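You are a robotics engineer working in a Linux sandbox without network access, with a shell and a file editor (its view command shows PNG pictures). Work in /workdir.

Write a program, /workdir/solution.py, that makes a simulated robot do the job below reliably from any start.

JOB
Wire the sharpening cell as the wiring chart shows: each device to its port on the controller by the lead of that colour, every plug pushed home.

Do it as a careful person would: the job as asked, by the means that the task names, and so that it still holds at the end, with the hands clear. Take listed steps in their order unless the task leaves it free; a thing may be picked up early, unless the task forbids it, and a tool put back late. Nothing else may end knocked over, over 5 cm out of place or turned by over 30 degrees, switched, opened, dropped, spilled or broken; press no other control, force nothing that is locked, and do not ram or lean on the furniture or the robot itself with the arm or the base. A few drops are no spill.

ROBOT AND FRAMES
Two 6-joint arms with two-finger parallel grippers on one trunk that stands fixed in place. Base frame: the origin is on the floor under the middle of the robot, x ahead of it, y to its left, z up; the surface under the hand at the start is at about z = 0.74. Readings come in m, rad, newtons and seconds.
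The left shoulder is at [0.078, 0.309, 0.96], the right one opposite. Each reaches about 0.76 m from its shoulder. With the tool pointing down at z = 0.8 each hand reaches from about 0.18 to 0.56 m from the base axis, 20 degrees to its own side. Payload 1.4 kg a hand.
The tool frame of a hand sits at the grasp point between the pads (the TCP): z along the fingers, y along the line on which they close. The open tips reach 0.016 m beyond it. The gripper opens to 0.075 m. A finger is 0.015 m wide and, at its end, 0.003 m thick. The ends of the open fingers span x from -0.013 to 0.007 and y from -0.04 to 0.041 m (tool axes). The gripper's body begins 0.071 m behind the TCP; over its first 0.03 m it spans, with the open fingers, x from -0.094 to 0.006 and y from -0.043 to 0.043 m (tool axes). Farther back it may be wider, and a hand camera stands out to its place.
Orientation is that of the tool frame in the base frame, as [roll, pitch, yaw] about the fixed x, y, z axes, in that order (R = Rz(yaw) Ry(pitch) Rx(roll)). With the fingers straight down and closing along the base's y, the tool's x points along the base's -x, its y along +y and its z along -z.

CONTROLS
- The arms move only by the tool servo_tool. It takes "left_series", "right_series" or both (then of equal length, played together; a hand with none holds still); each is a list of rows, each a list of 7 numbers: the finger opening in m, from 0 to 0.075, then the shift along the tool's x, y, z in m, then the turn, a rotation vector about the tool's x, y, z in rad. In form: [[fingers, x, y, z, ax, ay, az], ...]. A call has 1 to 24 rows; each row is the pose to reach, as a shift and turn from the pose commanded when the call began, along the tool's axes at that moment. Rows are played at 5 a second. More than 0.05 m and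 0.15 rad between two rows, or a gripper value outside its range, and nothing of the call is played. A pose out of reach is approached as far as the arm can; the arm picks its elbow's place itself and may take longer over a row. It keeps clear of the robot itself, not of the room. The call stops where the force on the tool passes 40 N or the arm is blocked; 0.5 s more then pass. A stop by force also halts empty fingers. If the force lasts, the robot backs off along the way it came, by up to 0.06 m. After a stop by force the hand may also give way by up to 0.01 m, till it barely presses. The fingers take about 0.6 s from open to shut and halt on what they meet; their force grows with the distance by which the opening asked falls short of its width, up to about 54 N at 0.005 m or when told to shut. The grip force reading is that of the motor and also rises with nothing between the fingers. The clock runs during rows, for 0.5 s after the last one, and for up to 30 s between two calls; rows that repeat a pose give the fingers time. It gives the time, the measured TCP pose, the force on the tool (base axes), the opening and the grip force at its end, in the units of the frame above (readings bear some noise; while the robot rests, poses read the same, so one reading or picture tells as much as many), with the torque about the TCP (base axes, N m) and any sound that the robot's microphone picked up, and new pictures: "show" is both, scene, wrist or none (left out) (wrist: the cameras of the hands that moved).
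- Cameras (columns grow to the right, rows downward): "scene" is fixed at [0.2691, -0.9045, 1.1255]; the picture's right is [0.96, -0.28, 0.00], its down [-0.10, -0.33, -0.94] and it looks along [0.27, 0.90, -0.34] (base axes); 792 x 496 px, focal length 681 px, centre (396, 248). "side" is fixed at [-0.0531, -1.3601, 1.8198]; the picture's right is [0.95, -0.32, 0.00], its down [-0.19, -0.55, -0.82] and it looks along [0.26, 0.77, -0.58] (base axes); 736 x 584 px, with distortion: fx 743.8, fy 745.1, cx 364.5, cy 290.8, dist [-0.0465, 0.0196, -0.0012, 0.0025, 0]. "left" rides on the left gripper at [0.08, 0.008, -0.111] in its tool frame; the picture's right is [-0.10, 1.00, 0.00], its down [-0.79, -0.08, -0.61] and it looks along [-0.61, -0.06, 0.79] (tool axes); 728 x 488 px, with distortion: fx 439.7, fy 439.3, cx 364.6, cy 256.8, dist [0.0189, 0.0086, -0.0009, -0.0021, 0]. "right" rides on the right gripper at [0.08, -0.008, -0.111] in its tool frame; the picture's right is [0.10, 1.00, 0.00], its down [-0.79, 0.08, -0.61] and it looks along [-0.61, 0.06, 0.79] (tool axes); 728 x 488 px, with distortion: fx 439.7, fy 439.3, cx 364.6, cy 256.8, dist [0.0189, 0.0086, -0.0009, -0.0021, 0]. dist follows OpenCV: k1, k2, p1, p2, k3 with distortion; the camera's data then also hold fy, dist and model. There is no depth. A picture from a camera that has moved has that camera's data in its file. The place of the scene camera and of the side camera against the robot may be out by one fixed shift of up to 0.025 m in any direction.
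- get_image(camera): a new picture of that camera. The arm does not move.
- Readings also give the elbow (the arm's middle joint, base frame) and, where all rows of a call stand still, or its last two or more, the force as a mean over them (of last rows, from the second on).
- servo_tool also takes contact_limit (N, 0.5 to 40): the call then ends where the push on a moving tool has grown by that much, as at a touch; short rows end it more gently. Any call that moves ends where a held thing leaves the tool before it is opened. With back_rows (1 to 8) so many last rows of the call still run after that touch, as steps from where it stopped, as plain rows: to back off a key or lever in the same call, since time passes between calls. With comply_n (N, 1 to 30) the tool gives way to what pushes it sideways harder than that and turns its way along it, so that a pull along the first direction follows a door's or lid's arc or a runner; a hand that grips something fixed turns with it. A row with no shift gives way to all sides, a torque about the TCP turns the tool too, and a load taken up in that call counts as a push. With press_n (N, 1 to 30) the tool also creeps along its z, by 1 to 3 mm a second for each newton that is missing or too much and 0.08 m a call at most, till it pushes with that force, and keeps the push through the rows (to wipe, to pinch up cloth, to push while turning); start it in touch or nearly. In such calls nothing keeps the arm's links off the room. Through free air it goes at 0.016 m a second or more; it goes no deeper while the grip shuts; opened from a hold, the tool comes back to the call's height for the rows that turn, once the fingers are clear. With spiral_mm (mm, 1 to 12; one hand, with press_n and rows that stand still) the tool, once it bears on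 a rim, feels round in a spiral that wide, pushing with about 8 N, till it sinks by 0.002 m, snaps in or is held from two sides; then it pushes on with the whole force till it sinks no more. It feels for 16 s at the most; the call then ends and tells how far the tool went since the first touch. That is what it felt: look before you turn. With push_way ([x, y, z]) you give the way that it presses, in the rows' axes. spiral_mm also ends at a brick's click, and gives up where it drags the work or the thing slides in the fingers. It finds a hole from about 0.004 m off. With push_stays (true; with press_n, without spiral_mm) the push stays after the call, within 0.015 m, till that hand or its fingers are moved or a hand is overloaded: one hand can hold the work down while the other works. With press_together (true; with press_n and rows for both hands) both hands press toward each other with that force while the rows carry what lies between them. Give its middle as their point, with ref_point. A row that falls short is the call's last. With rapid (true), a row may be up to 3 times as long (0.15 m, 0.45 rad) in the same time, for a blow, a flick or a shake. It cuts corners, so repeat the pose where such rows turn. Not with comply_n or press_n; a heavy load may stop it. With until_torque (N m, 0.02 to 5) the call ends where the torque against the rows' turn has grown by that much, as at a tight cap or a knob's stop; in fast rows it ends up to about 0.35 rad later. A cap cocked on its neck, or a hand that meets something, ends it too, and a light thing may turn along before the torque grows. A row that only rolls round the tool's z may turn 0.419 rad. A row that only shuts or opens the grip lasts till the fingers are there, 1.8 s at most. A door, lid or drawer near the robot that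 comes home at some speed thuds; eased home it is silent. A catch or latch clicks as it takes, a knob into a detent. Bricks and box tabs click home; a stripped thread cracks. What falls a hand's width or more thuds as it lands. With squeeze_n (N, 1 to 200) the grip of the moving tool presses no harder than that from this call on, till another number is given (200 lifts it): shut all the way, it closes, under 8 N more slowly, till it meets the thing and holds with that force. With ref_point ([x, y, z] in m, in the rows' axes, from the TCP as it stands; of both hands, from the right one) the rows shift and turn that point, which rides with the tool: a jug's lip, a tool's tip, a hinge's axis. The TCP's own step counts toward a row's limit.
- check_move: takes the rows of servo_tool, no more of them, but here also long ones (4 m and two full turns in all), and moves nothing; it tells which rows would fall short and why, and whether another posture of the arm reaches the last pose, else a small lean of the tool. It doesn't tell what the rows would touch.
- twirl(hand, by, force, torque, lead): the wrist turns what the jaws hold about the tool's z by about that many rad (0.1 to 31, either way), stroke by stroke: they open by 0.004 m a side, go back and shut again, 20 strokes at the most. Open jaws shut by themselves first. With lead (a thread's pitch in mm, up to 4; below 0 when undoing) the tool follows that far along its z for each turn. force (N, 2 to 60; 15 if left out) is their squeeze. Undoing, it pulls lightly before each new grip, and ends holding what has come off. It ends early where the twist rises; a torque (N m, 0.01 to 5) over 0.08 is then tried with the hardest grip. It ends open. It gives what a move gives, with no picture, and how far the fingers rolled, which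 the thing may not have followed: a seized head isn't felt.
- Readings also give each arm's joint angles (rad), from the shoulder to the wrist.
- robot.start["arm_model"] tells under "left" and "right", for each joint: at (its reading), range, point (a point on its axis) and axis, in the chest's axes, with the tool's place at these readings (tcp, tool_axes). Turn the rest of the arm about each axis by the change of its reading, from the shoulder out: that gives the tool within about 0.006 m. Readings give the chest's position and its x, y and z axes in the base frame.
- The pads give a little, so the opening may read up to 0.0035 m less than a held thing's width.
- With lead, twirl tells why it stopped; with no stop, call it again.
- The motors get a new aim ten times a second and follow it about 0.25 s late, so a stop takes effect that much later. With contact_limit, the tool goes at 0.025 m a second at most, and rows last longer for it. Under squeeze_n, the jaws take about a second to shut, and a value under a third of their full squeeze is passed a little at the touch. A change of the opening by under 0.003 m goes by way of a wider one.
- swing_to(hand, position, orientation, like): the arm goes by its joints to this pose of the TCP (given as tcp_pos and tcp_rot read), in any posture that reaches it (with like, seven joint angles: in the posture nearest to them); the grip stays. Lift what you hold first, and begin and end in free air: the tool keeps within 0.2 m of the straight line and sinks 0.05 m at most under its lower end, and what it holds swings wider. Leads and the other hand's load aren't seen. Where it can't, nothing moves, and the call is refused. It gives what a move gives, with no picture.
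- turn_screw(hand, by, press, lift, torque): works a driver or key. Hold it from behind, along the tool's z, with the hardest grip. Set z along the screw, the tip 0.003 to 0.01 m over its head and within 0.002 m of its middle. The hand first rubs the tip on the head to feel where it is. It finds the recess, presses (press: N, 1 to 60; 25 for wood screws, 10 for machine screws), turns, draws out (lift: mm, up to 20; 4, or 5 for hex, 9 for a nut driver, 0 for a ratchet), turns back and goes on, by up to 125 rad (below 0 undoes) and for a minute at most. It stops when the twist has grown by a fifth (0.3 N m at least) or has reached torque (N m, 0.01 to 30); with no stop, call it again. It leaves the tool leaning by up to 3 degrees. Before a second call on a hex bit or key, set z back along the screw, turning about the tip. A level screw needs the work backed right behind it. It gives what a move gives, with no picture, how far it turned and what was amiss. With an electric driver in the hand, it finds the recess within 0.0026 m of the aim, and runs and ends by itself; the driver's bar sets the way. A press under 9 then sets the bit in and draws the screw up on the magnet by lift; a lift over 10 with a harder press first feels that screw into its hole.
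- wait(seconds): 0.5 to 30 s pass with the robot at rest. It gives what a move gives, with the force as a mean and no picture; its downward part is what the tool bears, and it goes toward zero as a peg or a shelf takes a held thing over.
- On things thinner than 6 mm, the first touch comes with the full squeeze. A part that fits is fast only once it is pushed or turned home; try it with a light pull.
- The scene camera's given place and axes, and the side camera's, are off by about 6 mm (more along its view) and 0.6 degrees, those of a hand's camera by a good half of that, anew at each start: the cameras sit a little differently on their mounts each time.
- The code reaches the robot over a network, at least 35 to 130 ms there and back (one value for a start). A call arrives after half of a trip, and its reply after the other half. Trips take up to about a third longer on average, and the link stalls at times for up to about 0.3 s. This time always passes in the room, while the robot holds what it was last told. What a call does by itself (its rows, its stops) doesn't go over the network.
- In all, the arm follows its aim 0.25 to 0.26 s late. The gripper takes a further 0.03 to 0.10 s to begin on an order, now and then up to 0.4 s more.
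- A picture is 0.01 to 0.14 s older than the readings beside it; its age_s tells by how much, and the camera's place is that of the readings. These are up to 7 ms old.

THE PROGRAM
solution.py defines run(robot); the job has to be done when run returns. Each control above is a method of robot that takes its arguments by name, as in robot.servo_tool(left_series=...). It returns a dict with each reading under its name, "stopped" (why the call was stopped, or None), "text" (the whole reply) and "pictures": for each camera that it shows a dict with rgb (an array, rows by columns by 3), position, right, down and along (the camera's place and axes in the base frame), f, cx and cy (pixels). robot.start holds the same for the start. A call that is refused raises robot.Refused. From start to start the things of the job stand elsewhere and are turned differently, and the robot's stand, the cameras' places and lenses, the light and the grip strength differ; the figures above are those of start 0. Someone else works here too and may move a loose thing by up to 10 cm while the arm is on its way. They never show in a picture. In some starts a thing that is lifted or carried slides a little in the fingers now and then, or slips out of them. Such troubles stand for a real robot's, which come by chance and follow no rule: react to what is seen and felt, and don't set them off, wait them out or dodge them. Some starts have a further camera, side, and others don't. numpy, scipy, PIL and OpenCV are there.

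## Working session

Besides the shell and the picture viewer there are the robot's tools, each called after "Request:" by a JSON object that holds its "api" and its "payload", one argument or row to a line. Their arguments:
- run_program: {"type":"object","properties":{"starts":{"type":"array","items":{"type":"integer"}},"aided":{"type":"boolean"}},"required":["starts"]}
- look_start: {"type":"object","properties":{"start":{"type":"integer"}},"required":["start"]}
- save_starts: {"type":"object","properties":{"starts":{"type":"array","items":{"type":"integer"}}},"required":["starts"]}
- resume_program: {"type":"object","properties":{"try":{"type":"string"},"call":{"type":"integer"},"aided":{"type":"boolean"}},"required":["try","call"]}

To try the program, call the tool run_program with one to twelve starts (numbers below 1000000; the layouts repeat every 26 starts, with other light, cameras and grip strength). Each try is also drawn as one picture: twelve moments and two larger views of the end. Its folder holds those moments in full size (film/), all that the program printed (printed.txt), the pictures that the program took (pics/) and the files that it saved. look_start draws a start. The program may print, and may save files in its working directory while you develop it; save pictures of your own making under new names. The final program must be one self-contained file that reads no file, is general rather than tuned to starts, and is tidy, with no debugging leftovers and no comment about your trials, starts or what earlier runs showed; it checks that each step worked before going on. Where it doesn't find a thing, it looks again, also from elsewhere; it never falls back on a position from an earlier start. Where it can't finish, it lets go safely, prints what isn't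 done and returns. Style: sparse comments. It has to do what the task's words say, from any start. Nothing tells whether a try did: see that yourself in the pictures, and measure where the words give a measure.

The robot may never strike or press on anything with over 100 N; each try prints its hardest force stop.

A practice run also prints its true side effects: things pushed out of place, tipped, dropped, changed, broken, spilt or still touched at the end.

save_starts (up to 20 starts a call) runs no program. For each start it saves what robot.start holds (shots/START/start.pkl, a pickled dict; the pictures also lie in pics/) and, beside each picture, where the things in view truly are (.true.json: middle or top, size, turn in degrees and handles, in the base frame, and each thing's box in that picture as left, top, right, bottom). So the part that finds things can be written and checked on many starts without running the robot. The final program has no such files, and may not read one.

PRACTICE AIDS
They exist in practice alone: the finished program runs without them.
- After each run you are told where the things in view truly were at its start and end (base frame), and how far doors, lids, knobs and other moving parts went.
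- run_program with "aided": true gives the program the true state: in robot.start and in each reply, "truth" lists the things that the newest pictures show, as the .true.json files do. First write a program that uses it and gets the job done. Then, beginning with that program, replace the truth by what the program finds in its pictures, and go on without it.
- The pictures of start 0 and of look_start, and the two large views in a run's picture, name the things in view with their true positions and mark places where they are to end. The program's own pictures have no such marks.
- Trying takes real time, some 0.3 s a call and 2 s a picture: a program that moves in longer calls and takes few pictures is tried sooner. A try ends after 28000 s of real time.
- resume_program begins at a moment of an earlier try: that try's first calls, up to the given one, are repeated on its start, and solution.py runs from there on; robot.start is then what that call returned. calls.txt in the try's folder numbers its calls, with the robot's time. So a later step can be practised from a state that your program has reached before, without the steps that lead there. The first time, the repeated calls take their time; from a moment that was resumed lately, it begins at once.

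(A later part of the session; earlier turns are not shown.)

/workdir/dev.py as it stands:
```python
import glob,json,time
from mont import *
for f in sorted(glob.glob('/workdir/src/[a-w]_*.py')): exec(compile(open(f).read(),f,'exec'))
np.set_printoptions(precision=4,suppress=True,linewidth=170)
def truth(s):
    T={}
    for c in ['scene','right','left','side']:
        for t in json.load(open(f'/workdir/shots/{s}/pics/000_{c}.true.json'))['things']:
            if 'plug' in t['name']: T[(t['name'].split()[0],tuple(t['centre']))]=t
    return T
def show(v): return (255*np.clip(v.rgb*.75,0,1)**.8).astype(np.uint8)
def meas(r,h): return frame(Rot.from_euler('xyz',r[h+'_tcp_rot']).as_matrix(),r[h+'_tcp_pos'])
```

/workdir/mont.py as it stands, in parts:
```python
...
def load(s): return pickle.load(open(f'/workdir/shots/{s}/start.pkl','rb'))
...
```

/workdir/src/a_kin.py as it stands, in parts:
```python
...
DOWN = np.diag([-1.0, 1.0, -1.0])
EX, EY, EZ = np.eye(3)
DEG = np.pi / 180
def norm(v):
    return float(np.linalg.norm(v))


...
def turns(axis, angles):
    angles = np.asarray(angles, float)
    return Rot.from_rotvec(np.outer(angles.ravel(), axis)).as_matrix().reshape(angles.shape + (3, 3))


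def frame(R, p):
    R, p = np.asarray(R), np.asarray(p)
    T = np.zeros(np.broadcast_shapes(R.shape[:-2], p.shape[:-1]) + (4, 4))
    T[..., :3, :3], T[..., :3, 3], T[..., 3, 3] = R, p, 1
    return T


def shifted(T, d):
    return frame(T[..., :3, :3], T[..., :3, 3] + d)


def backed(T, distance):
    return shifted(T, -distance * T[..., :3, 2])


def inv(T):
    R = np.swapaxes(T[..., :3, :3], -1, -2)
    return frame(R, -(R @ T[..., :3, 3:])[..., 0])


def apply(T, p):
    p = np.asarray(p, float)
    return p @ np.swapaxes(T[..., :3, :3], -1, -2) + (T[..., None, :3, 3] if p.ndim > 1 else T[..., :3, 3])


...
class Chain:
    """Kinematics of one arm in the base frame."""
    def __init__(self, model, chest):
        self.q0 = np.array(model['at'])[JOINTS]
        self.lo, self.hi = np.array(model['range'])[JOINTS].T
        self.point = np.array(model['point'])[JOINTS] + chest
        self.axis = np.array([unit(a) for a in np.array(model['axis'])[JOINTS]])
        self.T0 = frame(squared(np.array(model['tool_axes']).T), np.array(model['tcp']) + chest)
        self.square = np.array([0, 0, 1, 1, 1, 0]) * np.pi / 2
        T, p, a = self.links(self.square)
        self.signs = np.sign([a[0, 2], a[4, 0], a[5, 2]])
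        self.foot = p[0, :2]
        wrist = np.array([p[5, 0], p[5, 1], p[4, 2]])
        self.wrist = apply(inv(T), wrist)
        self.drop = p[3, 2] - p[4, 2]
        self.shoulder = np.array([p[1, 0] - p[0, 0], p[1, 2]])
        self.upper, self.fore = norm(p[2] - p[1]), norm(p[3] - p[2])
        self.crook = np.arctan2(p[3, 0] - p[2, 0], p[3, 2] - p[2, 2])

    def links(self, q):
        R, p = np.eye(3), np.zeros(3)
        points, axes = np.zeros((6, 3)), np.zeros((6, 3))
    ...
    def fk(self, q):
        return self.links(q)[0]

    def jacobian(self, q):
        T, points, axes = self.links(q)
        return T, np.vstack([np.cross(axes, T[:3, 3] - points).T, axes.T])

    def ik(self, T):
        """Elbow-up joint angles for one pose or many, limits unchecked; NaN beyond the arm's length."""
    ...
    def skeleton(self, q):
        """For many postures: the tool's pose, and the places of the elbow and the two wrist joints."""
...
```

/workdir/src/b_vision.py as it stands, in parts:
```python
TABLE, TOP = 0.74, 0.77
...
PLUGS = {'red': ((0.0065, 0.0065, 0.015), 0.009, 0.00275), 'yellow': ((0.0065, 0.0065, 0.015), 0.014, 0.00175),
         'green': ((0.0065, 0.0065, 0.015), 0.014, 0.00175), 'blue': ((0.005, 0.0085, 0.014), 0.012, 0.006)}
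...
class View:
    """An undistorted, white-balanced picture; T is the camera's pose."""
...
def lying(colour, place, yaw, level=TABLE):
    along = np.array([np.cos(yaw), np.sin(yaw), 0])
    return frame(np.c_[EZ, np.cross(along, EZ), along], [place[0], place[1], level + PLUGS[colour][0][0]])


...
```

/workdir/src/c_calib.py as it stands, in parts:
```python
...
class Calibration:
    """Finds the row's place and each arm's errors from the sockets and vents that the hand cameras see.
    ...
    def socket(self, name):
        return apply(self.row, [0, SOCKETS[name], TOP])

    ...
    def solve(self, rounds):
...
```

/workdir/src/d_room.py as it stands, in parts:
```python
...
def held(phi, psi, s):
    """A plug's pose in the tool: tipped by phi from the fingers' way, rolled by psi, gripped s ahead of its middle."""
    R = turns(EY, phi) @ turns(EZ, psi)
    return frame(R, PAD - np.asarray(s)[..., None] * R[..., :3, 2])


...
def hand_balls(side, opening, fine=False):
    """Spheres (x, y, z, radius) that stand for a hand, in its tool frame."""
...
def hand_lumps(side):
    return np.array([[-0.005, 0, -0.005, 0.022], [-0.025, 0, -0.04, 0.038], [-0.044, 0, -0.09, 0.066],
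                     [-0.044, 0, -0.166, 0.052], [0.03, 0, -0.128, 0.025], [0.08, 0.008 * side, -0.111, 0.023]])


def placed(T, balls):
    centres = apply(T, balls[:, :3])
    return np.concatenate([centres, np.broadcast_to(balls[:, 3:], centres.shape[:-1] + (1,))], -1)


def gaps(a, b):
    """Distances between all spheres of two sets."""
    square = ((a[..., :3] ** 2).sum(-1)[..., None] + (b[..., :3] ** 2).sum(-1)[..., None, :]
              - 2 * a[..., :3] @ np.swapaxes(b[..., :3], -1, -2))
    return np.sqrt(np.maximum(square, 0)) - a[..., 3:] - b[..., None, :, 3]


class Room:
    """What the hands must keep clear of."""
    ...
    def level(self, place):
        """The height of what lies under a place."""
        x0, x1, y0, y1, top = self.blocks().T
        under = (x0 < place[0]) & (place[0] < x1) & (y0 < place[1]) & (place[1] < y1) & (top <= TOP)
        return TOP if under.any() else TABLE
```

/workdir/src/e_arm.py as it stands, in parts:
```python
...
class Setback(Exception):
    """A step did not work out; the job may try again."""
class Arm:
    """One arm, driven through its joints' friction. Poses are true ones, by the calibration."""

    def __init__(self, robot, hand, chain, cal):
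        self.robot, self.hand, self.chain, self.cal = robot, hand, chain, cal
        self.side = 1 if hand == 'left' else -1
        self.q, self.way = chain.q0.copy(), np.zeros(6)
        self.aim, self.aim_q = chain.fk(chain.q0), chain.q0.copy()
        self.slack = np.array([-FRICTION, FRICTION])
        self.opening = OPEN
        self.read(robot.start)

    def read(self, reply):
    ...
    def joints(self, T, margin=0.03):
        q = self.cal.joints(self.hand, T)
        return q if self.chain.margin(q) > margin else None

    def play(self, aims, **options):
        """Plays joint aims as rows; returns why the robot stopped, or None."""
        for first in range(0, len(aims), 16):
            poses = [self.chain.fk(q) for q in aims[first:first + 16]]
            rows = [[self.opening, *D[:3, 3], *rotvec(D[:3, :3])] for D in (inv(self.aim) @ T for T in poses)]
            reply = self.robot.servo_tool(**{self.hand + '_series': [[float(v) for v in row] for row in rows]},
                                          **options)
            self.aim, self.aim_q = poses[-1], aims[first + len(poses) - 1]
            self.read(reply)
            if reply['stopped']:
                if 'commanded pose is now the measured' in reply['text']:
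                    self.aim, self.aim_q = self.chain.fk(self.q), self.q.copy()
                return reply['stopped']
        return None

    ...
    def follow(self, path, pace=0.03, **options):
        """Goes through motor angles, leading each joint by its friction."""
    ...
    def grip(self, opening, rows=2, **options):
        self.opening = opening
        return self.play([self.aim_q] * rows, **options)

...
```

```bash
cd /workdir && python3 - <<'E'
s=open('/workdir/src/a_kin.py').read()
s=s.replace('''p[3, 2] - p[2, 2])

    def links''','''p[3, 2] - p[2, 2])
        self.lo[2] = max(self.lo[2], np.pi / 2 - self.crook + 0.2)

    def links''')
open('/workdir/src/a_kin.py','w').write(s)
s=open('/workdir/src/e_arm.py').read()
s=s.replace('''    def __init__(self, robot, hand, chain, cal):
        self.robot, self.hand, self.chain, self.cal = robot, hand, chain, cal
''','''    def __init__(self, robot, hand, chain, room):
        self.robot, self.hand, self.chain, self.room, self.cal = robot, hand, chain, room, room.cal
        self.other = self.plug = None
''')
s=s.replace('''    def play(self''','''    def postures(self, T):
        return self.chain.ik(inv(self.cal.foot(self.hand)) @ T) - self.cal.x[self.hand][:6]

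    def lumps(self, q):
        """For many postures: the tool's pose, and spheres round the hand and the forearm."""
        T, points = self.chain.skeleton(q + self.cal.x[self.hand][:6])
        foot = self.cal.foot(self.hand)
        T, points = foot @ T, apply(foot, points)
        forearm = points[:, :1] + np.linspace(0, 1, 4)[:, None] * (points[:, 1:2] - points[:, :1])
        return T, np.concatenate([placed(T, hand_lumps(self.side)), np.insert(forearm, 3, 0.05, axis=2)], 1)

    def clearance(self, q):
        T, lumps = self.lumps(q)
        parts = np.concatenate([placed(T, hand_balls(self.side, self.opening)[::3]), lumps[:, 3:]], 1)
        if self.plug is not None:
            parts = np.concatenate([parts, placed(T @ self.plug, np.array([[0, 0, 0.02, 0.012]]))], 1)
        room = np.minimum(self.room.clearance(parts), parts[..., 2] - parts[..., 3] - TABLE)
        return np.minimum(room.min(1), gaps(lumps, self.other.lumps(self.other.q[None])[1]).min((1, 2)))

    def column(self, q, level=CRUISE):
        """Postures that lead from q straight up to a level, the hand leaning where the joints need it."""
        path = [q]
        for _ in range(12):
            T, J = self.chain.jacobian(path[-1])
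            rise = min(level - (self.cal.foot(self.hand) @ T)[2, 3], 0.025)
            if rise < 0.005:
                break
            J = J * np.array([1, 1, 1, 0.06, 0.06, 0.06])[:, None]
            free = np.ones(6, bool)
            for _ in range(2):
                step = np.linalg.solve((J * free).T @ (J * free) + 1e-4 * np.eye(6), (J * free)[2] * rise)
                free &= ~((path[-1] + step < self.chain.lo + 0.05) & (step < 0)
                          | (path[-1] + step > self.chain.hi - 0.05) & (step > 0))
            path.append(path[-1] + step * free)
        return path

    def route(self, start, goal):
        """Two postures by way of which the arm gets from start to goal without touching anything."""
        rng = np.random.default_rng(0)
        need = min(0.025, self.clearance(np.array([start, goal])).min() - 0.002)
        share = np.linspace(0, 1, 9)[:-1, None]
        for spread, count in ((0, 1), (0.1, 80), (0.2, 120), (0.35, 200), (0.6, 300)):
            vias = start + np.outer([1 / 3, 2 / 3], goal - start) + spread * rng.normal(size=(count, 2, 6))
            vias = np.clip(vias, self.chain.lo + 0.04, self.chain.hi - 0.04)
            stops = np.insert(vias, [0, 2], [start, goal], axis=1)
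            paths = (stops[:, :-1, None] + share * np.diff(stops, axis=1)[:, :, None]).reshape(-1, 6)
            places = self.lumps(paths)[0][:, :3, 3].reshape(count, -1, 3)
            cost = (np.linalg.norm(np.diff(places, axis=1), axis=2).sum(1)
                    + 0.05 * np.linalg.norm(np.diff(stops, axis=1), axis=2).sum(1))
            cost[self.clearance(paths).reshape(count, -1).min(1) < need] = np.inf
            cost[places[..., 2].min(1) < places[0, [0, -1], 2].min() - 0.03] = np.inf
            if np.isfinite(cost.min()):
                return list(vias[cost.argmin()])
        raise Setback('the %s arm finds no free way' % self.hand)

    def travel(self, goal, pace=0.035):
        """Goes up, over and down to a pose."""
        q = self.joints(goal, 0.0)
        if q is None:
            raise Setback('the %s arm cannot reach a pose' % self.hand)
        up, down = self.column(self.q), self.column(q)[::-1]
        if self.follow(up[1:] + self.route(up[-1], down[0]) + down, pace):
            raise Setback('the %s arm was stopped on its way' % self.hand)

    def play(self''')
open('/workdir/src/e_arm.py','w').write(s)
E
cat > src/f_plan.py <<'E'
FRONT, REAR = 0.0035, 0.0105


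def grid(*axes):
    return [a.ravel() for a in np.meshgrid(*axes, indexing='ij')]


def short(value, want):
    return np.maximum(1 - value / want, 0) ** 2


def width_in(colour, H):
    return 2 * float(np.abs(H[1, :2]) @ PLUGS[colour][0][:2])


def strain(arm, T, opening):
    """How awkward it is for an arm to work at each pose, by its joints' limits and the things around."""
    q = arm.postures(T)
    margin = arm.chain.margin(q)
    cost = np.full(len(T), np.inf)
    ok = margin > 0.04
    balls = hand_balls(arm.side, opening)
    want = np.clip(0.004 + 0.15 * (0.016 - balls[:, 2]), 0, 0.018)
    balls = placed(T[ok], balls)
    free = (np.minimum(arm.room.clearance(balls), balls[..., 2] - balls[..., 3] - TABLE) / want)[:, 12:].min(1)
    cost[ok] = np.where(free > 0.2, 6 * short(free, 1) + 3 * short(margin[ok], 0.25), np.inf)
    return cost, q


def seated(arm, socket, colour, yaw):
    return frame(turns(EZ, yaw) @ DOWN, arm.cal.socket(socket) + [0, 0, PLUGS[colour][0][2]])


def insertion(arm, socket, colour, grips):
    """The best of some grips for putting a plug in a socket: its cost, the grip and the plug's pose when home."""
    k, yaw = grid(np.arange(len(grips)), np.array([-90, 90] if colour == 'blue' else range(0, 360, 10)) * DEG)
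    P, H = seated(arm, socket, colour, yaw), grips[k]
    T = P @ inv(H)
    cost, q = strain(arm, T, 0.028)
    cost += 3 * short(arm.chain.margin(arm.postures(shifted(T, 0.03 * EZ))), 0.1)
    phi = np.arctan2(H[:, 0, 2], H[:, 2, 2])
    cost += ((phi - 28 * DEG) / 0.35) ** 2 + 0.5 * np.nan_to_num(q[:, 4] - np.pi / 2) ** 2 + 0.3 * (1 + T[:, 0, 0])
    best = cost.argmin()
    return cost[best], H[best], P[best]


def rear_grips(colour, phis=range(10, 46, 5), psis=(0, 90), depths=(REAR,)):
    phi, psi, depth = grid(np.array(phis) * DEG, np.array(psis) * DEG, depths)
    return held(phi, psi, depth - PLUGS[colour][0][2])


def picking(arm, P, colour, front):
    """The best way for an arm to take a lying plug by its front or its rear: cost, tool pose and grip."""
    half = PLUGS[colour][0]
    phi, psi, tilt = grid(np.r_[-110:-35:5, 70:141:5] * DEG, np.arange(4) * np.pi / 2, np.arange(-2, 3) * 7 * DEG)
    s = half[2] - FRONT if front else 0.005 - half[2]
    T = P @ inv(held(phi, psi + tilt, s))
    keep = (T[:, 2, 2] < -0.55) & (np.abs(T[:, 2, 1]) < 0.4)
    T, phi, psi, tilt = T[keep], phi[keep], psi[keep], tilt[keep]
    tips = np.array([[x, y * (half[1] + 0.006), 0.016] for x in (-0.003, 0.006) for y in (-1, 1)])
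    low = apply(T, tips)[..., 2].min(1) - arm.room.level(P[:3, 3])
    T = shifted(T, np.outer(np.maximum(-low, 0), EZ))
    cost, q = strain(arm, T, 2 * half[1] + 0.012)
    cost += 3 * short(arm.chain.margin(arm.postures(shifted(T, 0.03 * EZ))), 0.1)
    lean = np.where(phi > 0, phi - np.pi / 2, phi + np.pi / 2)
    cost += (tilt / 0.17) ** 2 + ((lean - 20 * DEG) / 0.6) ** 2
    best = cost.argmin()
    return cost[best], T[best], held(phi[best], psi[best], s)


def fingers_apart(giver, H, taker, grips, colour):
    """For each grip of the taker: the room between the two hands' fingers, and between the hands' other parts."""
    fingers, rest = [], []
    for G in grips:
        D = H @ inv(G)
        near = []
        for open_giver, back_giver, open_taker, back_taker in ((0, 0, 0, 0), (0, 0, 0.006, 0), (0, 0, 0.012, 0),
                                                               (0, 0, 0.012, 0.01), (0, 0, 0.012, 0.025),
                                                               (0.01, 0, 0, 0), (0.01, 0.012, 0, 0)):
            a = placed(backed(np.eye(4), back_giver), hand_balls(giver.side, width_in(colour, H) + open_giver, True))
            b = placed(backed(D, back_taker), hand_balls(taker.side, width_in(colour, G) + open_taker, True))
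            d = gaps(a, b)
            near.append([d[:36, :36].min(), min(d[48:].min(), d[:, 48:].min()), d.min()])
        fingers.append(np.min(near, axis=0)[2])
        rest.append(np.min(near, axis=0)[1])
    return np.array(fingers), np.array(rest)
E
cat > tmp/off.py <<'E'
import sys; sys.path.insert(0,'/workdir')
from dev import *
class Fake:
    def __init__(s,st): s.start=st
def world(s,place=None):
    st=load(s); ch={h:Chain(st['arm_model'][h],np.array([0,0,.96])) for h in ('left','right')}
    cal=Calibration(ch,{h:inv(ch[h].fk(ch[h].q0))@View(st['pictures'][h]).T for h in ch}); room=Room(cal)
    arms={h:Arm(Fake(st),h,ch[h],room) for h in ch}; arms['left'].other=arms['right']; arms['right'].other=arms['left']
    cal.place=place
    return cal,room,arms
LAY=pickle.load(open('/workdir/tmp/layouts.pkl','rb'))
E
cat > tmp/a.py <<'E'
from off import *
cal,room,arms=world(0,LAY[0][0]); A,B=arms['left'],arms['right']
for colour in ('green','blue'):
  L=PLUGS[colour][0][2]
  for fr in (.0035,.002):
   for pg in (-110,-90,-70,-50,70,90,100,110,120,130,140):
    H=held(pg*DEG,0,L-fr); o=[]
    for psi in (0,90,180,270):
        G=rear_grips(colour,[28],[psi],[.0105,.008,.006]); f,r=fingers_apart(A,H,B,G,colour)
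        o.append('%3d: %s r%3d'%(psi,' '.join('%5.1f'%v for v in f*1e3),r[1]*1e3))
    print(colour,fr,'%4d'%pg,' | '.join(o))
E
cd tmp && python3 a.py
```

```text
green 0.0035 -110   0:   2.8   5.1   7.0 r 41 |  90:   7.0   8.7  10.1 r 34 | 180:   3.3   5.6   7.4 r 14 | 270:   7.0   8.7  10.1 r 34
green 0.0035  -90   0:   3.7   6.2   8.2 r 35 |  90:   7.4   9.2  10.8 r 28 | 180: -33.4 -31.4 -29.7 r-31 | 270:   7.4   9.2  10.8 r 28
green 0.0035  -70   0:   3.4   5.8   7.5 r 26 |  90:   3.2   5.2   7.0 r 18 | 180: -25.9 -26.6 -26.8 r-26 | 270:   3.2   5.2   7.0 r 16
green 0.0035  -50   0: -21.6 -21.5 -21.1 r-21 |  90: -21.3 -20.0 -19.2 r-20 | 180: -34.1 -33.0 -32.0 r-32 | 270: -26.0 -27.2 -27.9 r-27
green 0.0035   70   0: -56.1 -55.1 -54.1 r-55 |  90:  -6.1  -5.1  -4.7 r -5 | 180:  -3.6  -3.8  -2.3 r  6 | 270:  -6.1  -5.1  -4.7 r -5
green 0.0035   90   0: -18.6 -17.7 -16.9 r-17 |  90:  -0.4   0.2   0.5 r  8 | 180:  -0.4   1.3   2.6 r 19 | 270:  -0.4   0.2   0.5 r  8
green 0.0035  100   0: -11.8  -9.5  -7.6 r -9 |  90:   0.8   2.1   3.0 r 14 | 180:   0.9   3.0   4.8 r 24 | 270:   0.8   2.1   3.0 r 14
green 0.0035  110   0:   1.2   3.3   5.2 r  7 |  90:   2.1   4.1   5.8 r 19 | 180:   1.4   3.9   5.7 r 26 | 270:   2.1   4.1   5.8 r 19
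green 0.0035  120   0:   1.4   3.9   5.9 r 27 |  90:   4.2   6.4   8.1 r 22 | 180:   1.6   4.0   6.0 r 29 | 270:   4.2   6.4   8.1 r 22
green 0.0035  130   0:   1.6   4.1   6.1 r 34 |  90:   6.0   8.0   9.4 r 25 | 180:   1.5   3.9   5.9 r 32 | 270:   6.0   8.0   9.4 r 25
green 0.0035  140   0:   1.4   3.8   5.8 r 36 |  90:   6.8   8.6  10.1 r 28 | 180:   1.2   3.7   5.7 r 35 | 270:   6.8   8.6  10.1 r 28
green 0.002 -110   0:   4.1   6.5   8.5 r 42 |  90:   8.0   9.7  11.3 r 35 | 180:   4.7   7.0   8.8 r 15 | 270:   8.0   9.7  11.3 r 35
green 0.002  -90   0:   5.2   7.7   9.7 r 36 |  90:   8.5  10.4  12.0 r 29 | 180: -32.3 -30.2 -28.4 r-30 | 270:   8.5  10.4  12.0 r 29
green 0.002  -70   0:   4.8   7.1   8.9 r 27 |  90:   4.4   6.5   8.3 r 18 | 180: -26.4 -26.8 -26.6 r-26 | 270:   4.4   6.5   8.3 r 17
green 0.002  -50   0: -21.5 -21.2 -20.8 r-21 |  90: -20.6 -19.2 -19.6 r-19 | 180: -33.5 -32.2 -31.2 r-32 | 270: -26.8 -27.8 -28.2 r-27
green 0.002   70   0: -55.6 -54.3 -53.2 r-54 |  90:  -5.6  -4.8  -4.6 r -4 | 180:  -4.0  -2.7  -1.1 r  6 | 270:  -5.6  -4.8  -4.6 r -4
green 0.002   90   0: -18.1 -17.1 -16.1 r-17 |  90:  -0.0   0.4   1.1 r  8 | 180:   0.7   2.2   3.7 r 19 | 270:  -0.0   0.4   1.1 r  8
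green 0.002  100   0: -10.4  -8.1  -6.2 r -8 |  90:   1.7   2.8   4.0 r 14 | 180:   2.1   4.3   6.2 r 24 | 270:   1.7   2.8   4.0 r 14
green 0.002  110   0:   2.4   4.7   6.6 r  9 |  90:   3.3   5.4   7.2 r 19 | 180:   2.9   5.3   7.1 r 27 | 270:   3.3   5.4   7.2 r 19
green 0.002  120   0:   2.9   5.4   7.4 r 29 |  90:   5.5   7.7   9.2 r 23 | 180:   3.0   5.5   7.5 r 30 | 270:   5.5   7.7   9.2 r 23
green 0.002  130   0:   3.1   5.6   7.6 r 35 |  90:   7.3   9.1  10.6 r 26 | 180:   3.0   5.4   7.4 r 33 | 270:   7.3   9.1  10.6 r 26
green 0.002  140   0:   2.8   5.3   7.3 r 37 |  90:   7.9   9.7  11.4 r 30 | 180:   2.7   5.2   7.2 r 36 | 270:   7.9   9.7  11.4 r 30
blue 0.0035 -110   0:   1.0   3.2   5.1 r 39 |  90:   5.7   7.6   9.3 r 35 | 180:   1.3   3.8   5.6 r 12 | 270:   5.7   7.6   9.3 r 35
blue 0.0035  -90   0:   1.8   4.2   6.2 r 34 |  90:   6.4   8.5  10.2 r 29 | 180: -34.8 -33.0 -31.4 r-33 | 270:   6.4   8.5  10.2 r 29
blue 0.0035  -70   0:   1.4   3.9   5.8 r 25 |  90:   3.6   5.1   6.6 r 18 | 180: -25.0 -26.1 -26.6 r-26 | 270:   3.6   5.1   6.6 r 16
blue 0.0035  -50   0: -21.4 -21.6 -21.5 r-21 |  90: -22.1 -21.0 -20.0 r-21 | 180: -34.9 -33.9 -33.0 r-33 | 270: -25.0 -26.3 -27.2 r-26
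blue 0.0035   70   0: -56.7 -56.0 -55.1 r-55 |  90:  -4.7  -4.9  -4.9 r -4 | 180:  -4.1  -3.6  -3.8 r  6 | 270:  -4.7  -4.9  -4.9 r -4
blue 0.0035   90   0: -19.1 -18.4 -17.7 r-18 |  90:   1.6   2.0   2.6 r  9 | 180:  -2.2  -0.0   1.3 r 18 | 270:   1.6   2.0   2.6 r  9
blue 0.0035  100   0: -13.7 -11.3  -9.5 r-11 |  90:   1.8   2.6   3.7 r 15 | 180:  -0.8   1.3   3.0 r 23 | 270:   1.8   2.6   3.7 r 15
blue 0.0035  110   0:  -0.5   1.6   3.3 r  5 |  90:   2.7   4.0   5.4 r 20 | 180:  -0.6   1.9   3.9 r 26 | 270:   2.7   4.0   5.4 r 20
blue 0.0035  120   0:  -0.6   1.9   3.9 r 25 |  90:   4.2   6.0   7.6 r 23 | 180:  -0.3   2.0   4.0 r 28 | 270:   4.2   6.0   7.6 r 23
blue 0.0035  130   0:  -0.3   2.1   4.1 r 33 |  90:   5.1   7.1   8.8 r 26 | 180:  -0.5   2.0   3.9 r 31 | 270:   5.1   7.1   8.8 r 26
blue 0.0035  140   0:  -0.5   1.9   3.8 r 35 |  90:   5.8   7.8   9.5 r 29 | 180:  -0.8   1.7   3.7 r 33 | 270:   5.8   7.8   9.5 r 29
blue 0.002 -110   0:   2.3   4.6   6.5 r 40 |  90:   6.8   8.9  10.5 r 36 | 180:   2.8   5.2   7.0 r 14 | 270:   6.8   8.9  10.5 r 36
blue 0.002  -90   0:   3.2   5.7   7.7 r 35 |  90:   7.6   9.8  11.3 r 30 | 180: -33.8 -31.9 -30.2 r-31 | 270:   7.6   9.8  11.3 r 30
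blue 0.002  -70   0:   2.9   5.3   7.1 r 26 |  90:   4.5   6.2   7.7 r 18 | 180: -25.7 -26.5 -26.8 r-26 | 270:   4.5   6.2   7.7 r 16
blue 0.002  -50   0: -21.5 -21.5 -21.2 r-21 |  90: -21.5 -20.3 -19.2 r-20 | 180: -34.3 -33.2 -32.2 r-33 | 270: -25.7 -27.0 -27.8 r-27
blue 0.002   70   0: -56.3 -55.3 -54.3 r-55 |  90:  -4.8  -4.9  -4.8 r -4 | 180:  -3.9  -4.0  -2.7 r  6 | 270:  -4.8  -4.9  -4.8 r -4
blue 0.002   90   0: -18.7 -17.9 -17.1 r-17 |  90:   1.8   2.4   2.7 r 10 | 180:  -0.9   1.1   2.2 r 19 | 270:   1.8   2.4   2.7 r 10
blue 0.002  100   0: -12.3  -9.9  -8.1 r -9 |  90:   2.2   3.4   4.7 r 16 | 180:   0.5   2.5   4.3 r 23 | 270:   2.2   3.4   4.7 r 16
blue 0.002  110   0:   0.8   2.9   4.7 r  7 |  90:   3.4   5.0   6.5 r 21 | 180:   0.9   3.4   5.3 r 26 | 270:   3.4   5.0   6.5 r 21
blue 0.002  120   0:   0.9   3.4   5.4 r 27 |  90:   5.3   7.2   8.8 r 24 | 180:   1.1   3.5   5.5 r 29 | 270:   5.3   7.2   8.8 r 24
blue 0.002  130   0:   1.2   3.6   5.6 r 34 |  90:   6.3   8.4  10.2 r 27 | 180:   1.0   3.4   5.4 r 32 | 270:   6.3   8.4  10.2 r 27
blue 0.002  140   0:   0.9   3.3   5.3 r 36 |  90:   7.0   9.0  10.7 r 30 | 180:   0.7   3.2   5.2 r 34 | 270:   7.0   9.0  10.7 r 30
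```

```bash
cd /workdir && python3 - <<'E'
s=open('/workdir/src/f_plan.py').read()
s=s[:s.index('def fingers_apart')]
s=s.replace("FRONT, REAR = 0.0035, 0.0105","FRONT, REAR = 0.003, 0.0095\nSPREAD = 0.012")
s=s.replace("cost += (tilt / 0.17) ** 2 + ((lean - 20 * DEG) / 0.6) ** 2","""cost += (tilt / 0.17) ** 2 + ((lean - 20 * DEG) / 0.6) ** 2
    if front:
        cost += np.where(phi > 0, np.maximum(115 * DEG - phi, 0), np.maximum(phi + 75 * DEG, 0) * 2.5) ** 2 / 0.22 ** 2""")
s+='''def crowding(giver, H, taker, grips, colour):
    """For each grip of the taker: how tight it is between the two hands while the plug changes hands."""
    cost = []
    for G in grips:
        worst = np.inf
        for open_giver, back_giver, open_taker, back_taker in ((0, 0, 0, 0), (0, 0, 0.5, 0), (0, 0, 1, 0), (0, 0, 1, 0.01),
                                                               (0, 0, 1, 0.025), (1, 0, 0, 0), (1, 0.012, 0, 0)):
            a = hand_balls(giver.side, width_in(colour, H) + open_giver * SPREAD, True)
            b = hand_balls(taker.side, width_in(colour, G) + open_taker * SPREAD, True)
            want = 0.004 + 0.07 * (0.032 - a[:, 2, None] - b[:, 2])
            worst = min(worst, (gaps(placed(backed(np.eye(4), back_giver), a),
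                                     placed(backed(H @ inv(G), back_taker), b)) / want).min())
        cost.append(8 * short(worst, 1) if worst > 0.1 else np.inf)
    return np.array(cost)


def meeting(giver, taker, grips, costs, spot, anchor):
    """Where two hands best meet to pass a plug: the cost, the plug's pose and the taker's grip.

    spot is where the plug had best be; anchor is a point that its cable passes, 0.3 m from the plug.
    """
    rng = np.random.default_rng(0)
    usable = np.flatnonzero(np.isfinite(costs))
    if not len(usable):
        return np.inf, None, None
    k = rng.choice(usable, 12000)
    P = frame(Rot.random(len(k), random_state=rng).as_matrix(),
              rng.uniform([0.33, -0.2, 0.89], [0.52, 0.2, 0.97], (len(k), 3)))
    for spread in (0.25, 0.12, 0.06, 0):
        poses = P @ inv(giver.plug), P @ inv(grips[k])
        margin = np.min([arm.chain.margin(arm.postures(backed(T, back)))
                         for arm, T in zip((giver, taker), poses) for back in (0, 0.05)], axis=0)
        ok = np.flatnonzero(margin > 0.06)[:1500]
        if not len(ok):
            return np.inf, None, None
        P, k, margin, poses = P[ok], k[ok], margin[ok], [T[ok] for T in poses]
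        a, b = (arm.lumps(arm.postures(T))[1] for arm, T in zip((giver, taker), poses))
        both = np.concatenate([a, b], 1)
        d = gaps(a, b)
        free = np.minimum(giver.room.clearance(both).min(1), np.minimum(d[:, 6:].min((1, 2)), d[..., 6:].min((1, 2))))
        tail = apply(P, [0, 0, -0.06])
        bend = (anchor - tail) / np.linalg.norm(anchor - tail, axis=1, keepdims=True)
        cost = (costs[k] + 4 * short(margin, 0.35) + 8 * short(free, 0.05) + np.where(free < 0.015, np.inf, 0)
                + 3 * short((both[..., 2] - both[..., 3]).min(1) - TOP, 0.13)
                + ((P[:, :3, 3] - spot) ** 2).sum(1) / 0.12 ** 2
                + np.maximum(np.linalg.norm(anchor - tail, axis=1) - 0.2, 0) ** 2 / 0.05 ** 2
                + 0.5 * (1 + (bend * P[:, :3, 2]).sum(1)) + 0.5 * (1 + ((bend - 0.5 * EZ) * poses[1][:, :3, 0]).sum(1)))
        best = np.argsort(cost)[:30]
        if spread:
            again = np.tile(best, 30)
            noise = rng.normal(size=(len(again), 6)) * spread * (np.arange(len(again)) >= len(best))[:, None]
            P = frame(Rot.from_rotvec(noise[:, :3]).as_matrix() @ P[again, :3, :3], P[again, :3, 3] + 0.1 * noise[:, 3:])
            k = k[again]
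    return cost[best[0]], P[best[0]], grips[k[best[0]]]
'''
open('/workdir/src/f_plan.py','w').write(s)
E
cat > tmp/a.py <<'E'
from off import *
WIRING={'blue':('CAM','camera'),'yellow':('3','sensor'),'green':('2','lamp'),'red':('MOTOR','relay')}
def eul(T,arm): return np.degrees(arm.postures(T)-arm.chain.square).round().astype(int)
for s in range(0,26):
    pl,plugs=LAY[s]
    if pl is None: continue
    cal,room,arms=world(s,pl); o=[]
    for c,(a,b) in WIRING.items():
        t=''
        for sk in (a,b):
            r=[insertion(arms[h],sk,c,rear_grips(c)) for h in ('left','right')]
            t+=' %s'%sk[:3]+'/'.join('%.1f'%x[0] if np.isfinite(x[0]) else '-' for x in r)
        for k,p,yaw in plugs:
            if k!=c: continue
            P=lying(c,p,(yaw-90)*DEG); P[:3,3]-=P[:3,2]*.003
            t+=' ['+' '.join('/'.join('%.1f'%x if np.isfinite(x) else '-' for x in [picking(arms[h],P,c,f)[0] for h in ('left','right')]) for f in (1,0))+']'
        o.append(t)
    print(s,pl.round(2)); print('\n'.join(o))
E
cd tmp && time python3 a.py | head -135
```

```text
0 [ 0.3  -0.08]
 CAM0.4/0.4 cam-/- [5.8/- 0.3/-] [0.2/3.5 0.0/2.8]
 30.1/0.1 sen0.1/0.1 [0.0/0.0 0.1/3.0] [0.0/0.0 0.0/0.0]
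 20.1/0.1 lam0.5/0.6 [0.0/0.0 0.0/0.0] [-/0.0 -/0.0]
 MOT0.1/0.1 rel-/0.2 [-/0.0 -/0.0] [-/0.2 -/0.0]
1 [ 0.42 -0.02]
 CAM0.1/0.1 cam0.1/- [6.5/- 3.9/-] [4.3/- 5.0/-]
 30.1/0.1 sen0.1/0.1 [0.0/0.0 0.0/0.0] [-/1.3 -/0.5]
 20.1/0.1 lam0.5/0.1 [1.5/8.0 6.0/-] [-/0.0 -/0.0]
 MOT0.1/0.1 rel-/0.1 [-/0.7 -/0.0] [-/0.0 -/0.0]
2 [0.4  0.03]
 CAM0.1/0.1 cam0.1/- [5.1/- 3.4/-] [1.1/- 0.1/-]
 30.1/0.1 sen0.1/0.5 [0.0/- 0.1/6.3] [2.5/0.2 3.3/0.3]
 20.1/0.1 lam0.1/0.1 [0.6/0.5 0.6/0.4] [-/5.2 -/0.1]
 MOT0.1/0.1 rel-/0.1 [-/0.2 -/0.0] [-/0.1 -/0.2]
3 [0.43 0.04]
 CAM0.1/0.3 cam0.1/- [0.1/- 0.2/-] [1.0/- 1.9/-]
 30.1/0.1 sen0.1/0.9 [0.1/- 0.2/-] [3.5/0.1 -/0.6]
 20.1/0.1 lam0.1/0.1 [0.6/0.1 1.7/1.2] [-/- -/-]
 MOT0.1/0.1 rel-/0.1 [-/7.2 -/-] [-/0.0 -/0.0]
4 [ 0.31 -0.1 ]
 CAM0.4/0.4 cam3.7/- [0.5/- 0.0/-] [0.0/0.1 0.0/0.2]
 30.1/0.1 sen0.1/0.1 [1.5/1.5 0.1/2.4] [0.1/0.0 0.2/0.0]
 20.1/0.1 lam0.7/0.3 [1.5/0.0 1.8/0.0] [-/5.7 -/0.3]
 MOT0.1/0.1 rel-/0.1 [1.7/0.0 3.5/0.0] [-/7.1 -/2.2]
5 [ 0.35 -0.03]
 CAM0.1/0.1 cam0.1/- [0.1/- 0.0/-] [1.0/- 0.0/-]
 30.1/0.1 sen0.1/0.1 [1.0/- 0.0/-] [0.0/0.0 0.0/0.0]
 20.1/0.1 lam0.3/0.1 [0.0/0.0 0.0/0.0] [3.5/0.2 368.5/0.0]
 MOT0.1/0.1 rel-/0.1 [-/0.0 -/0.0] [-/0.0 -/0.0]
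6 [ 0.39 -0.04]
 CAM0.1/0.1 cam0.1/- [6.2/- 2.3/-] [0.0/- 0.1/-]
 30.1/0.1 sen0.1/0.1 [0.0/- 0.0/-] [2.4/0.2 2.6/0.3]
 20.1/0.1 lam0.5/0.1 [5.9/0.0 2.9/0.1] [-/- -/0.1]
 MOT0.1/0.1 rel-/0.1 [-/0.0 -/0.1] [-/0.1 -/0.0]
7 [ 0.34 -0.04]
 CAM0.1/0.1 cam0.1/- [0.0/- 0.0/-] [0.5/- 0.1/-]
 30.1/0.1 sen0.1/0.1 [0.0/0.1 0.0/0.2] [2.4/0.0 1.7/0.0]
 20.1/0.1 lam0.3/0.1 [0.2/0.0 0.3/0.1] [-/0.0 -/0.0]
 MOT0.1/0.1 rel-/0.1 [-/0.0 -/0.0] [-/0.0 -/0.0]
9 [ 0.39 -0.04]
 CAM0.1/0.1 cam0.1/- [-/- 3.2/-] [0.2/- 0.3/-]
 30.1/0.1 sen0.1/0.1 [0.0/- 0.1/-] [0.0/0.5 0.0/0.5]
 20.1/0.1 lam0.5/0.1 [1.1/0.2 1.7/0.3] [-/0.0 -/0.1]
 MOT0.1/0.1 rel-/0.1 [-/5.5 -/-] [-/0.2 -/0.0]
10 [0.4  0.03]
 CAM0.1/0.1 cam0.1/- [-/- -/-] [0.0/- 0.1/-]
 30.1/0.1 sen0.1/0.3 [0.0/- 0.1/-] [1.7/0.1 2.4/0.2]
 20.1/0.1 lam0.1/0.1 [0.0/0.0 0.0/0.1] [3.5/0.4 -/0.5]
 MOT0.1/0.1 rel-/0.1 [-/0.7 -/0.0] [-/0.0 -/0.1]
11 [ 0.35 -0.04]
 CAM0.1/0.1 cam0.1/- [0.0/- 0.0/-] [5.4/- 2.3/-]
 30.1/0.1 sen0.1/0.1 [0.0/0.0 0.0/0.1] [-/0.0 8.0/0.0]
 20.1/0.1 lam0.3/0.1 [0.0/0.0 0.0/0.0] [0.1/0.0 0.5/0.0]
 MOT0.1/0.1 rel-/0.1 [-/0.0 -/0.0] [-/0.2 -/0.3]
12 [ 0.41 -0.12]
 CAM0.1/0.1 cam0.1/- [0.0/- 0.1/-] [4.0/- 4.6/-]
 30.1/0.1 sen0.1/0.1 [0.1/0.3 1.0/1.5] [-/0.0 -/0.0]
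 20.1/0.1 lam-/0.1 [2.9/0.0 -/0.0] [-/3.2 -/2.8]
 MOT0.5/0.1 rel-/0.1 [-/0.2 -/0.0] [-/0.9 -/1.0]
13 [0.4  0.04]
 CAM0.1/0.1 cam0.1/- [0.7/- 0.0/-] [1.5/- 0.1/-]
 30.1/0.1 sen0.1/0.5 [0.0/- 0.0/-] [2.5/0.6 2.9/3.8]
 20.1/0.1 lam0.1/0.1 [0.0/2.2 0.0/3.5] [0.6/0.0 1.7/0.0]
 MOT0.1/0.1 rel1.0/0.1 [-/0.2 -/0.0] [-/0.0 -/0.0]
14 [ 0.39 -0.14]
 CAM0.1/0.1 cam0.1/0.6 [1.1/- 0.2/-] [2.6/- 0.9/-]
 30.1/0.1 sen0.1/0.1 [2.8/0.1 2.6/0.2] [-/0.0 -/0.0]
 20.1/0.1 lam-/0.1 [4.1/0.0 -/0.0] [-/0.0 -/0.0]
 MOT0.5/0.1 rel-/0.1 [-/0.2 -/0.3] [-/0.0 -/0.0]
15 [ 0.36 -0.03]
 CAM0.1/0.1 cam0.1/- [0.0/- 0.0/-] [0.0/1.5 0.1/2.8]
 30.1/0.1 sen0.1/0.1 [0.1/1.6 0.1/3.1] [0.0/0.0 0.1/0.0]
 20.1/0.1 lam0.3/0.1 [0.2/0.6 0.0/1.3] [0.0/0.0 0.1/0.0]
 MOT0.1/0.1 rel-/0.1 [-/0.0 -/0.1] [-/0.0 -/0.0]
16 [0.4  0.01]
 CAM0.1/0.1 cam0.1/- [0.0/- 0.0/-] [3.4/- 3.0/-]
 30.1/0.1 sen0.1/0.3 [0.2/368.0 0.0/-] [0.5/0.2 0.6/0.4]
 20.1/0.1 lam0.2/0.1 [0.0/0.1 0.0/1.2] [4.5/0.1 4.6/0.2]
 MOT0.1/0.1 rel-/0.1 [-/2.6 -/2.4] [-/0.2 -/0.0]
17 [ 0.39 -0.09]
 CAM0.1/0.1 cam0.1/- [0.2/- 0.3/-] [5.4/- 0.6/-]
 30.1/0.1 sen0.1/0.1 [4.8/- 2.5/-] [0.3/0.0 1.0/0.0]
 20.1/0.1 lam364.8/0.1 [0.1/0.0 0.5/0.0] [-/0.0 -/0.1]
 MOT0.1/0.1 rel-/0.1 [-/0.1 -/0.0] [-/0.2 -/0.0]
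18 [ 0.41 -0.04]
 CAM0.1/0.1 cam0.1/- [0.0/- 0.0/-] [-/- -/-]
 30.1/0.1 sen0.1/0.1 [0.1/- 0.2/-] [0.1/0.6 0.2/1.0]
 20.1/0.1 lam0.5/0.1 [0.8/1.1 5.1/1.3] [-/0.0 -/0.0]
 MOT0.1/0.1 rel-/0.1 [-/- -/-] [-/0.2 -/0.0]
19 [ 0.41 -0.02]
 CAM0.1/0.1 cam0.1/- [3.1/- 0.9/-] [2.2/- 2.3/-]
 30.1/0.1 sen0.1/0.1 [0.0/0.6 0.0/1.7] [2.1/0.1 2.2/0.1]
 20.1/0.1 lam0.5/0.1 [0.0/0.1 0.0/0.6] [0.1/0.0 0.6/0.0]
 MOT0.1/0.1 rel-/0.1 [-/- -/-] [-/0.0 -/0.0]
20 [0.41 0.  ]
 CAM0.1/0.1 cam0.1/- [0.0/- 0.0/-] [-/- -/-]
 30.1/0.1 sen0.1/0.2 [0.0/1.2 0.0/-] [-/0.2 -/0.3]
 20.1/0.1 lam0.2/0.1 [1.3/0.9 1.4/1.1] [-/0.4 -/0.3]
 MOT0.1/0.1 rel-/0.1 [-/1.6 -/0.9] [-/0.0 -/0.0]
21 [0.41 0.02]
 CAM0.1/0.1 cam0.1/- [6.2/- 2.8/-] [0.0/- 0.1/-]
 30.1/0.1 sen0.1/0.5 [0.0/- 0.1/-] [0.9/0.9 1.1/1.1]
 20.1/0.1 lam0.2/0.1 [0.0/- 0.0/-] [0.6/0.0 1.8/0.1]
 MOT0.1/0.1 rel-/0.1 [3.5/0.0 -/0.0] [-/0.2 -/0.1]
22 [0.42 0.04]
 CAM0.1/0.3 cam0.1/- [0.6/- 0.3/-] [1.7/- 0.6/-]
 30.1/0.1 sen0.1/0.9 [0.9/- 0.0/-] [0.0/3.5 0.0/-]
 20.1/0.1 lam0.1/0.1 [0.0/0.0 0.0/0.1] [-/7.7 5.8/0.6]
 MOT0.1/0.1 rel-/0.1 [-/1.5 -/1.3] [-/0.1 -/0.0]
23 [ 0.36 -0.08]
 CAM0.1/0.1 cam0.1/- [0.1/- 0.0/-] [0.2/- 0.0/-]
 30.1/0.1 sen0.1/0.1 [0.0/0.0 0.0/0.0] [1.4/0.0 3.5/0.0]
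 20.1/0.1 lam0.9/0.1 [0.7/0.0 0.8/0.0] [-/0.0 -/0.1]
 MOT0.1/0.1 rel-/0.1 [-/0.0 -/0.0] [-/0.0 -/0.0]
24 [0.39 0.03]
 CAM0.1/0.1 cam0.1/- [0.0/- 0.0/-] [0.2/- 0.0/-]
 30.1/0.1 sen0.1/0.3 [0.0/1.2 0.1/2.7] [-/0.2 -/0.3]
 20.1/0.1 lam0.1/0.1 [0.1/0.1 0.3/0.2] [-/- -/-]
 MOT0.1/0.1 rel-/0.1 [-/1.3 -/0.2] [-/0.0 -/0.0]
25 [0.41 0.  ]
 CAM0.1/0.1 cam0.1/- [2.5/- 5.5/-] [0.0/- 0.1/-]
 30.1/0.1 sen0.1/0.2 [0.6/- 0.0/-] [0.0/1.7 0.0/2.2]
 20.1/0.1 lam0.2/0.1 [0.1/- 0.1/-] [0.0/0.0 0.1/0.1]
 MOT0.1/0.1 rel-/0.1 [-/0.1 -/0.2] [-/0.2 -/0.3]
real	0m7.425s
user	0m7.247s
sys	0m0.857s
```

```bash
cd /workdir && cat > tmp/a.py <<'E'
from off import *
for s in (0,1):
    C=pickle.load(open(f'/workdir/runs/014_start{s}/check.pkl','rb'))
    R=[]
    for T,t in C:
        cam=apply(T,[.08,-.008,-.111]); R.append((*cam,'every row' in t,t[-110:]))
    R=[r for r in R if r[0]<.225 and r[2]<.92]
    R.sort(key=lambda r:np.hypot(max(r[0]-.16,0),max(r[2]-.86,0)))
    for r in R: print(np.round(r[:3],3),r[3],round(np.hypot(max(r[0]-.16,0),max(r[2]-.86,0)),3),'' if r[3] else r[4])
E
cd tmp && python3 a.py; grep -n "servo" /workdir/runs/012_start0/calls.txt | tail -5 | cut -c1-300
```

```text
105:105 133.7 s servo_tool
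106:106 134.7 s servo_tool
107:107 135.8 s servo_tool
113:113 140.1 s servo_tool
115:115 157.7 s servo_toolTraceback (most recent call last):
  File "/workdir/tmp/a.py", line 3, in <module>
    C=pickle.load(open(f'/workdir/runs/014_start{s}/check.pkl','rb'))
                  ~~~~^^^^^^^^^^^^^^^^^^^^^^^^^^^^^^^^^^^^^^^^^^^^^^
FileNotFoundError: [Errno 2] No such file or directory: '/workdir/runs/014_start0/check.pkl'
```

```bash
cd /workdir && ls runs/*/check.pkl && sed -i "s/for s in (0,1):/for f in glob.glob('\/workdir\/runs\/*\/check.pkl'):/; s/open(f'[^']*','rb')/open(f,'rb')/" tmp/a.py && cd tmp && python3 a.py
```

```text
runs/013_start0/check.pkl
[ 0.143 -0.216  0.851] False 0.0 aches the last pose from here; it does with the tool turned by [-0.175, 0.192, -0.07] rad about the base axes)
[ 0.137 -0.196  0.836] False 0.0 ches the last pose from here; it does with the tool turned by [-0.227, 0.454, -0.105] rad about the base axes)
[ 0.122 -0.194  0.848] False 0.0 aches the last pose from here; it does with the tool turned by [-0.122, 0.192, -0.14] rad about the base axes)
[ 0.161 -0.048  0.818] False 0.001 ches the last pose from here; it does with the tool turned by [-0.157, 0.454, -0.227] rad about the base axes)
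[ 0.174 -0.414  0.865] False 0.015 hes the last pose from here; it does with the tool turned by [-0.192, -0.035, -0.175] rad about the base axes)
[0.176 0.116 0.81 ] False 0.016 reaches the last pose from here; it does with the tool turned by [0.0, 0.227, -0.122] rad about the base axes)
[0.157 0.027 0.877] True 0.017 
[ 0.167 -0.34   0.879] True 0.02 
[ 0.181 -0.362  0.826] False 0.021  reaches the last pose from here; it does with the tool turned by [-0.14, 0.227, 0.0] rad about the base axes)
[ 0.186 -0.266  0.843] False 0.026 eaches the last pose from here; it does with the tool turned by [-0.157, 0.14, -0.14] rad about the base axes)
[ 0.188 -0.37   0.828] True 0.028 
[ 0.172 -0.132  0.887] True 0.029 
[0.177 0.075 0.884] True 0.029 
[ 0.189 -0.01   0.841] False 0.029 ches the last pose from here; it does with the tool turned by [-0.175, 0.087, -0.175] rad about the base axes)
[0.179 0.02  0.885] True 0.031 
[ 0.191 -0.329  0.87 ] True 0.032 
[ 0.161 -0.302  0.893] True 0.033 
[ 0.184 -0.1    0.886] True 0.035 
[ 0.128 -0.132  0.895] True 0.035 
[ 0.136 -0.181  0.895] True 0.035 
[ 0.195 -0.145  0.868] True 0.036 
[0.196 0.041 0.845] True 0.036 
[ 0.175 -0.358  0.894] True 0.037 
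[ 0.202 -0.162  0.852] True 0.042 
[0.194 0.026 0.888] True 0.044 
[ 0.138 -0.305  0.905] True 0.045 
[ 0.201 -0.158  0.882] True 0.047 
[0.197 0.057 0.888] True 0.047 
[ 0.196 -0.213  0.89 ] True 0.047 
[ 0.188 -0.441  0.9  ] True 0.048 
[0.136 0.025 0.91 ] True 0.05 
[ 0.135 -0.257  0.913] True 0.053 
[0.17  0.032 0.915] True 0.056 
[ 0.212 -0.415  0.888] True 0.059 
[ 0.22  -0.02   0.838] True 0.06 
[ 0.218 -0.032  0.897] True 0.069 
[ 0.202 -0.081  0.915] True 0.069 
[ 0.224 -0.329  0.894] True 0.072 
[ 0.219 -0.322  0.905] True 0.074 
```

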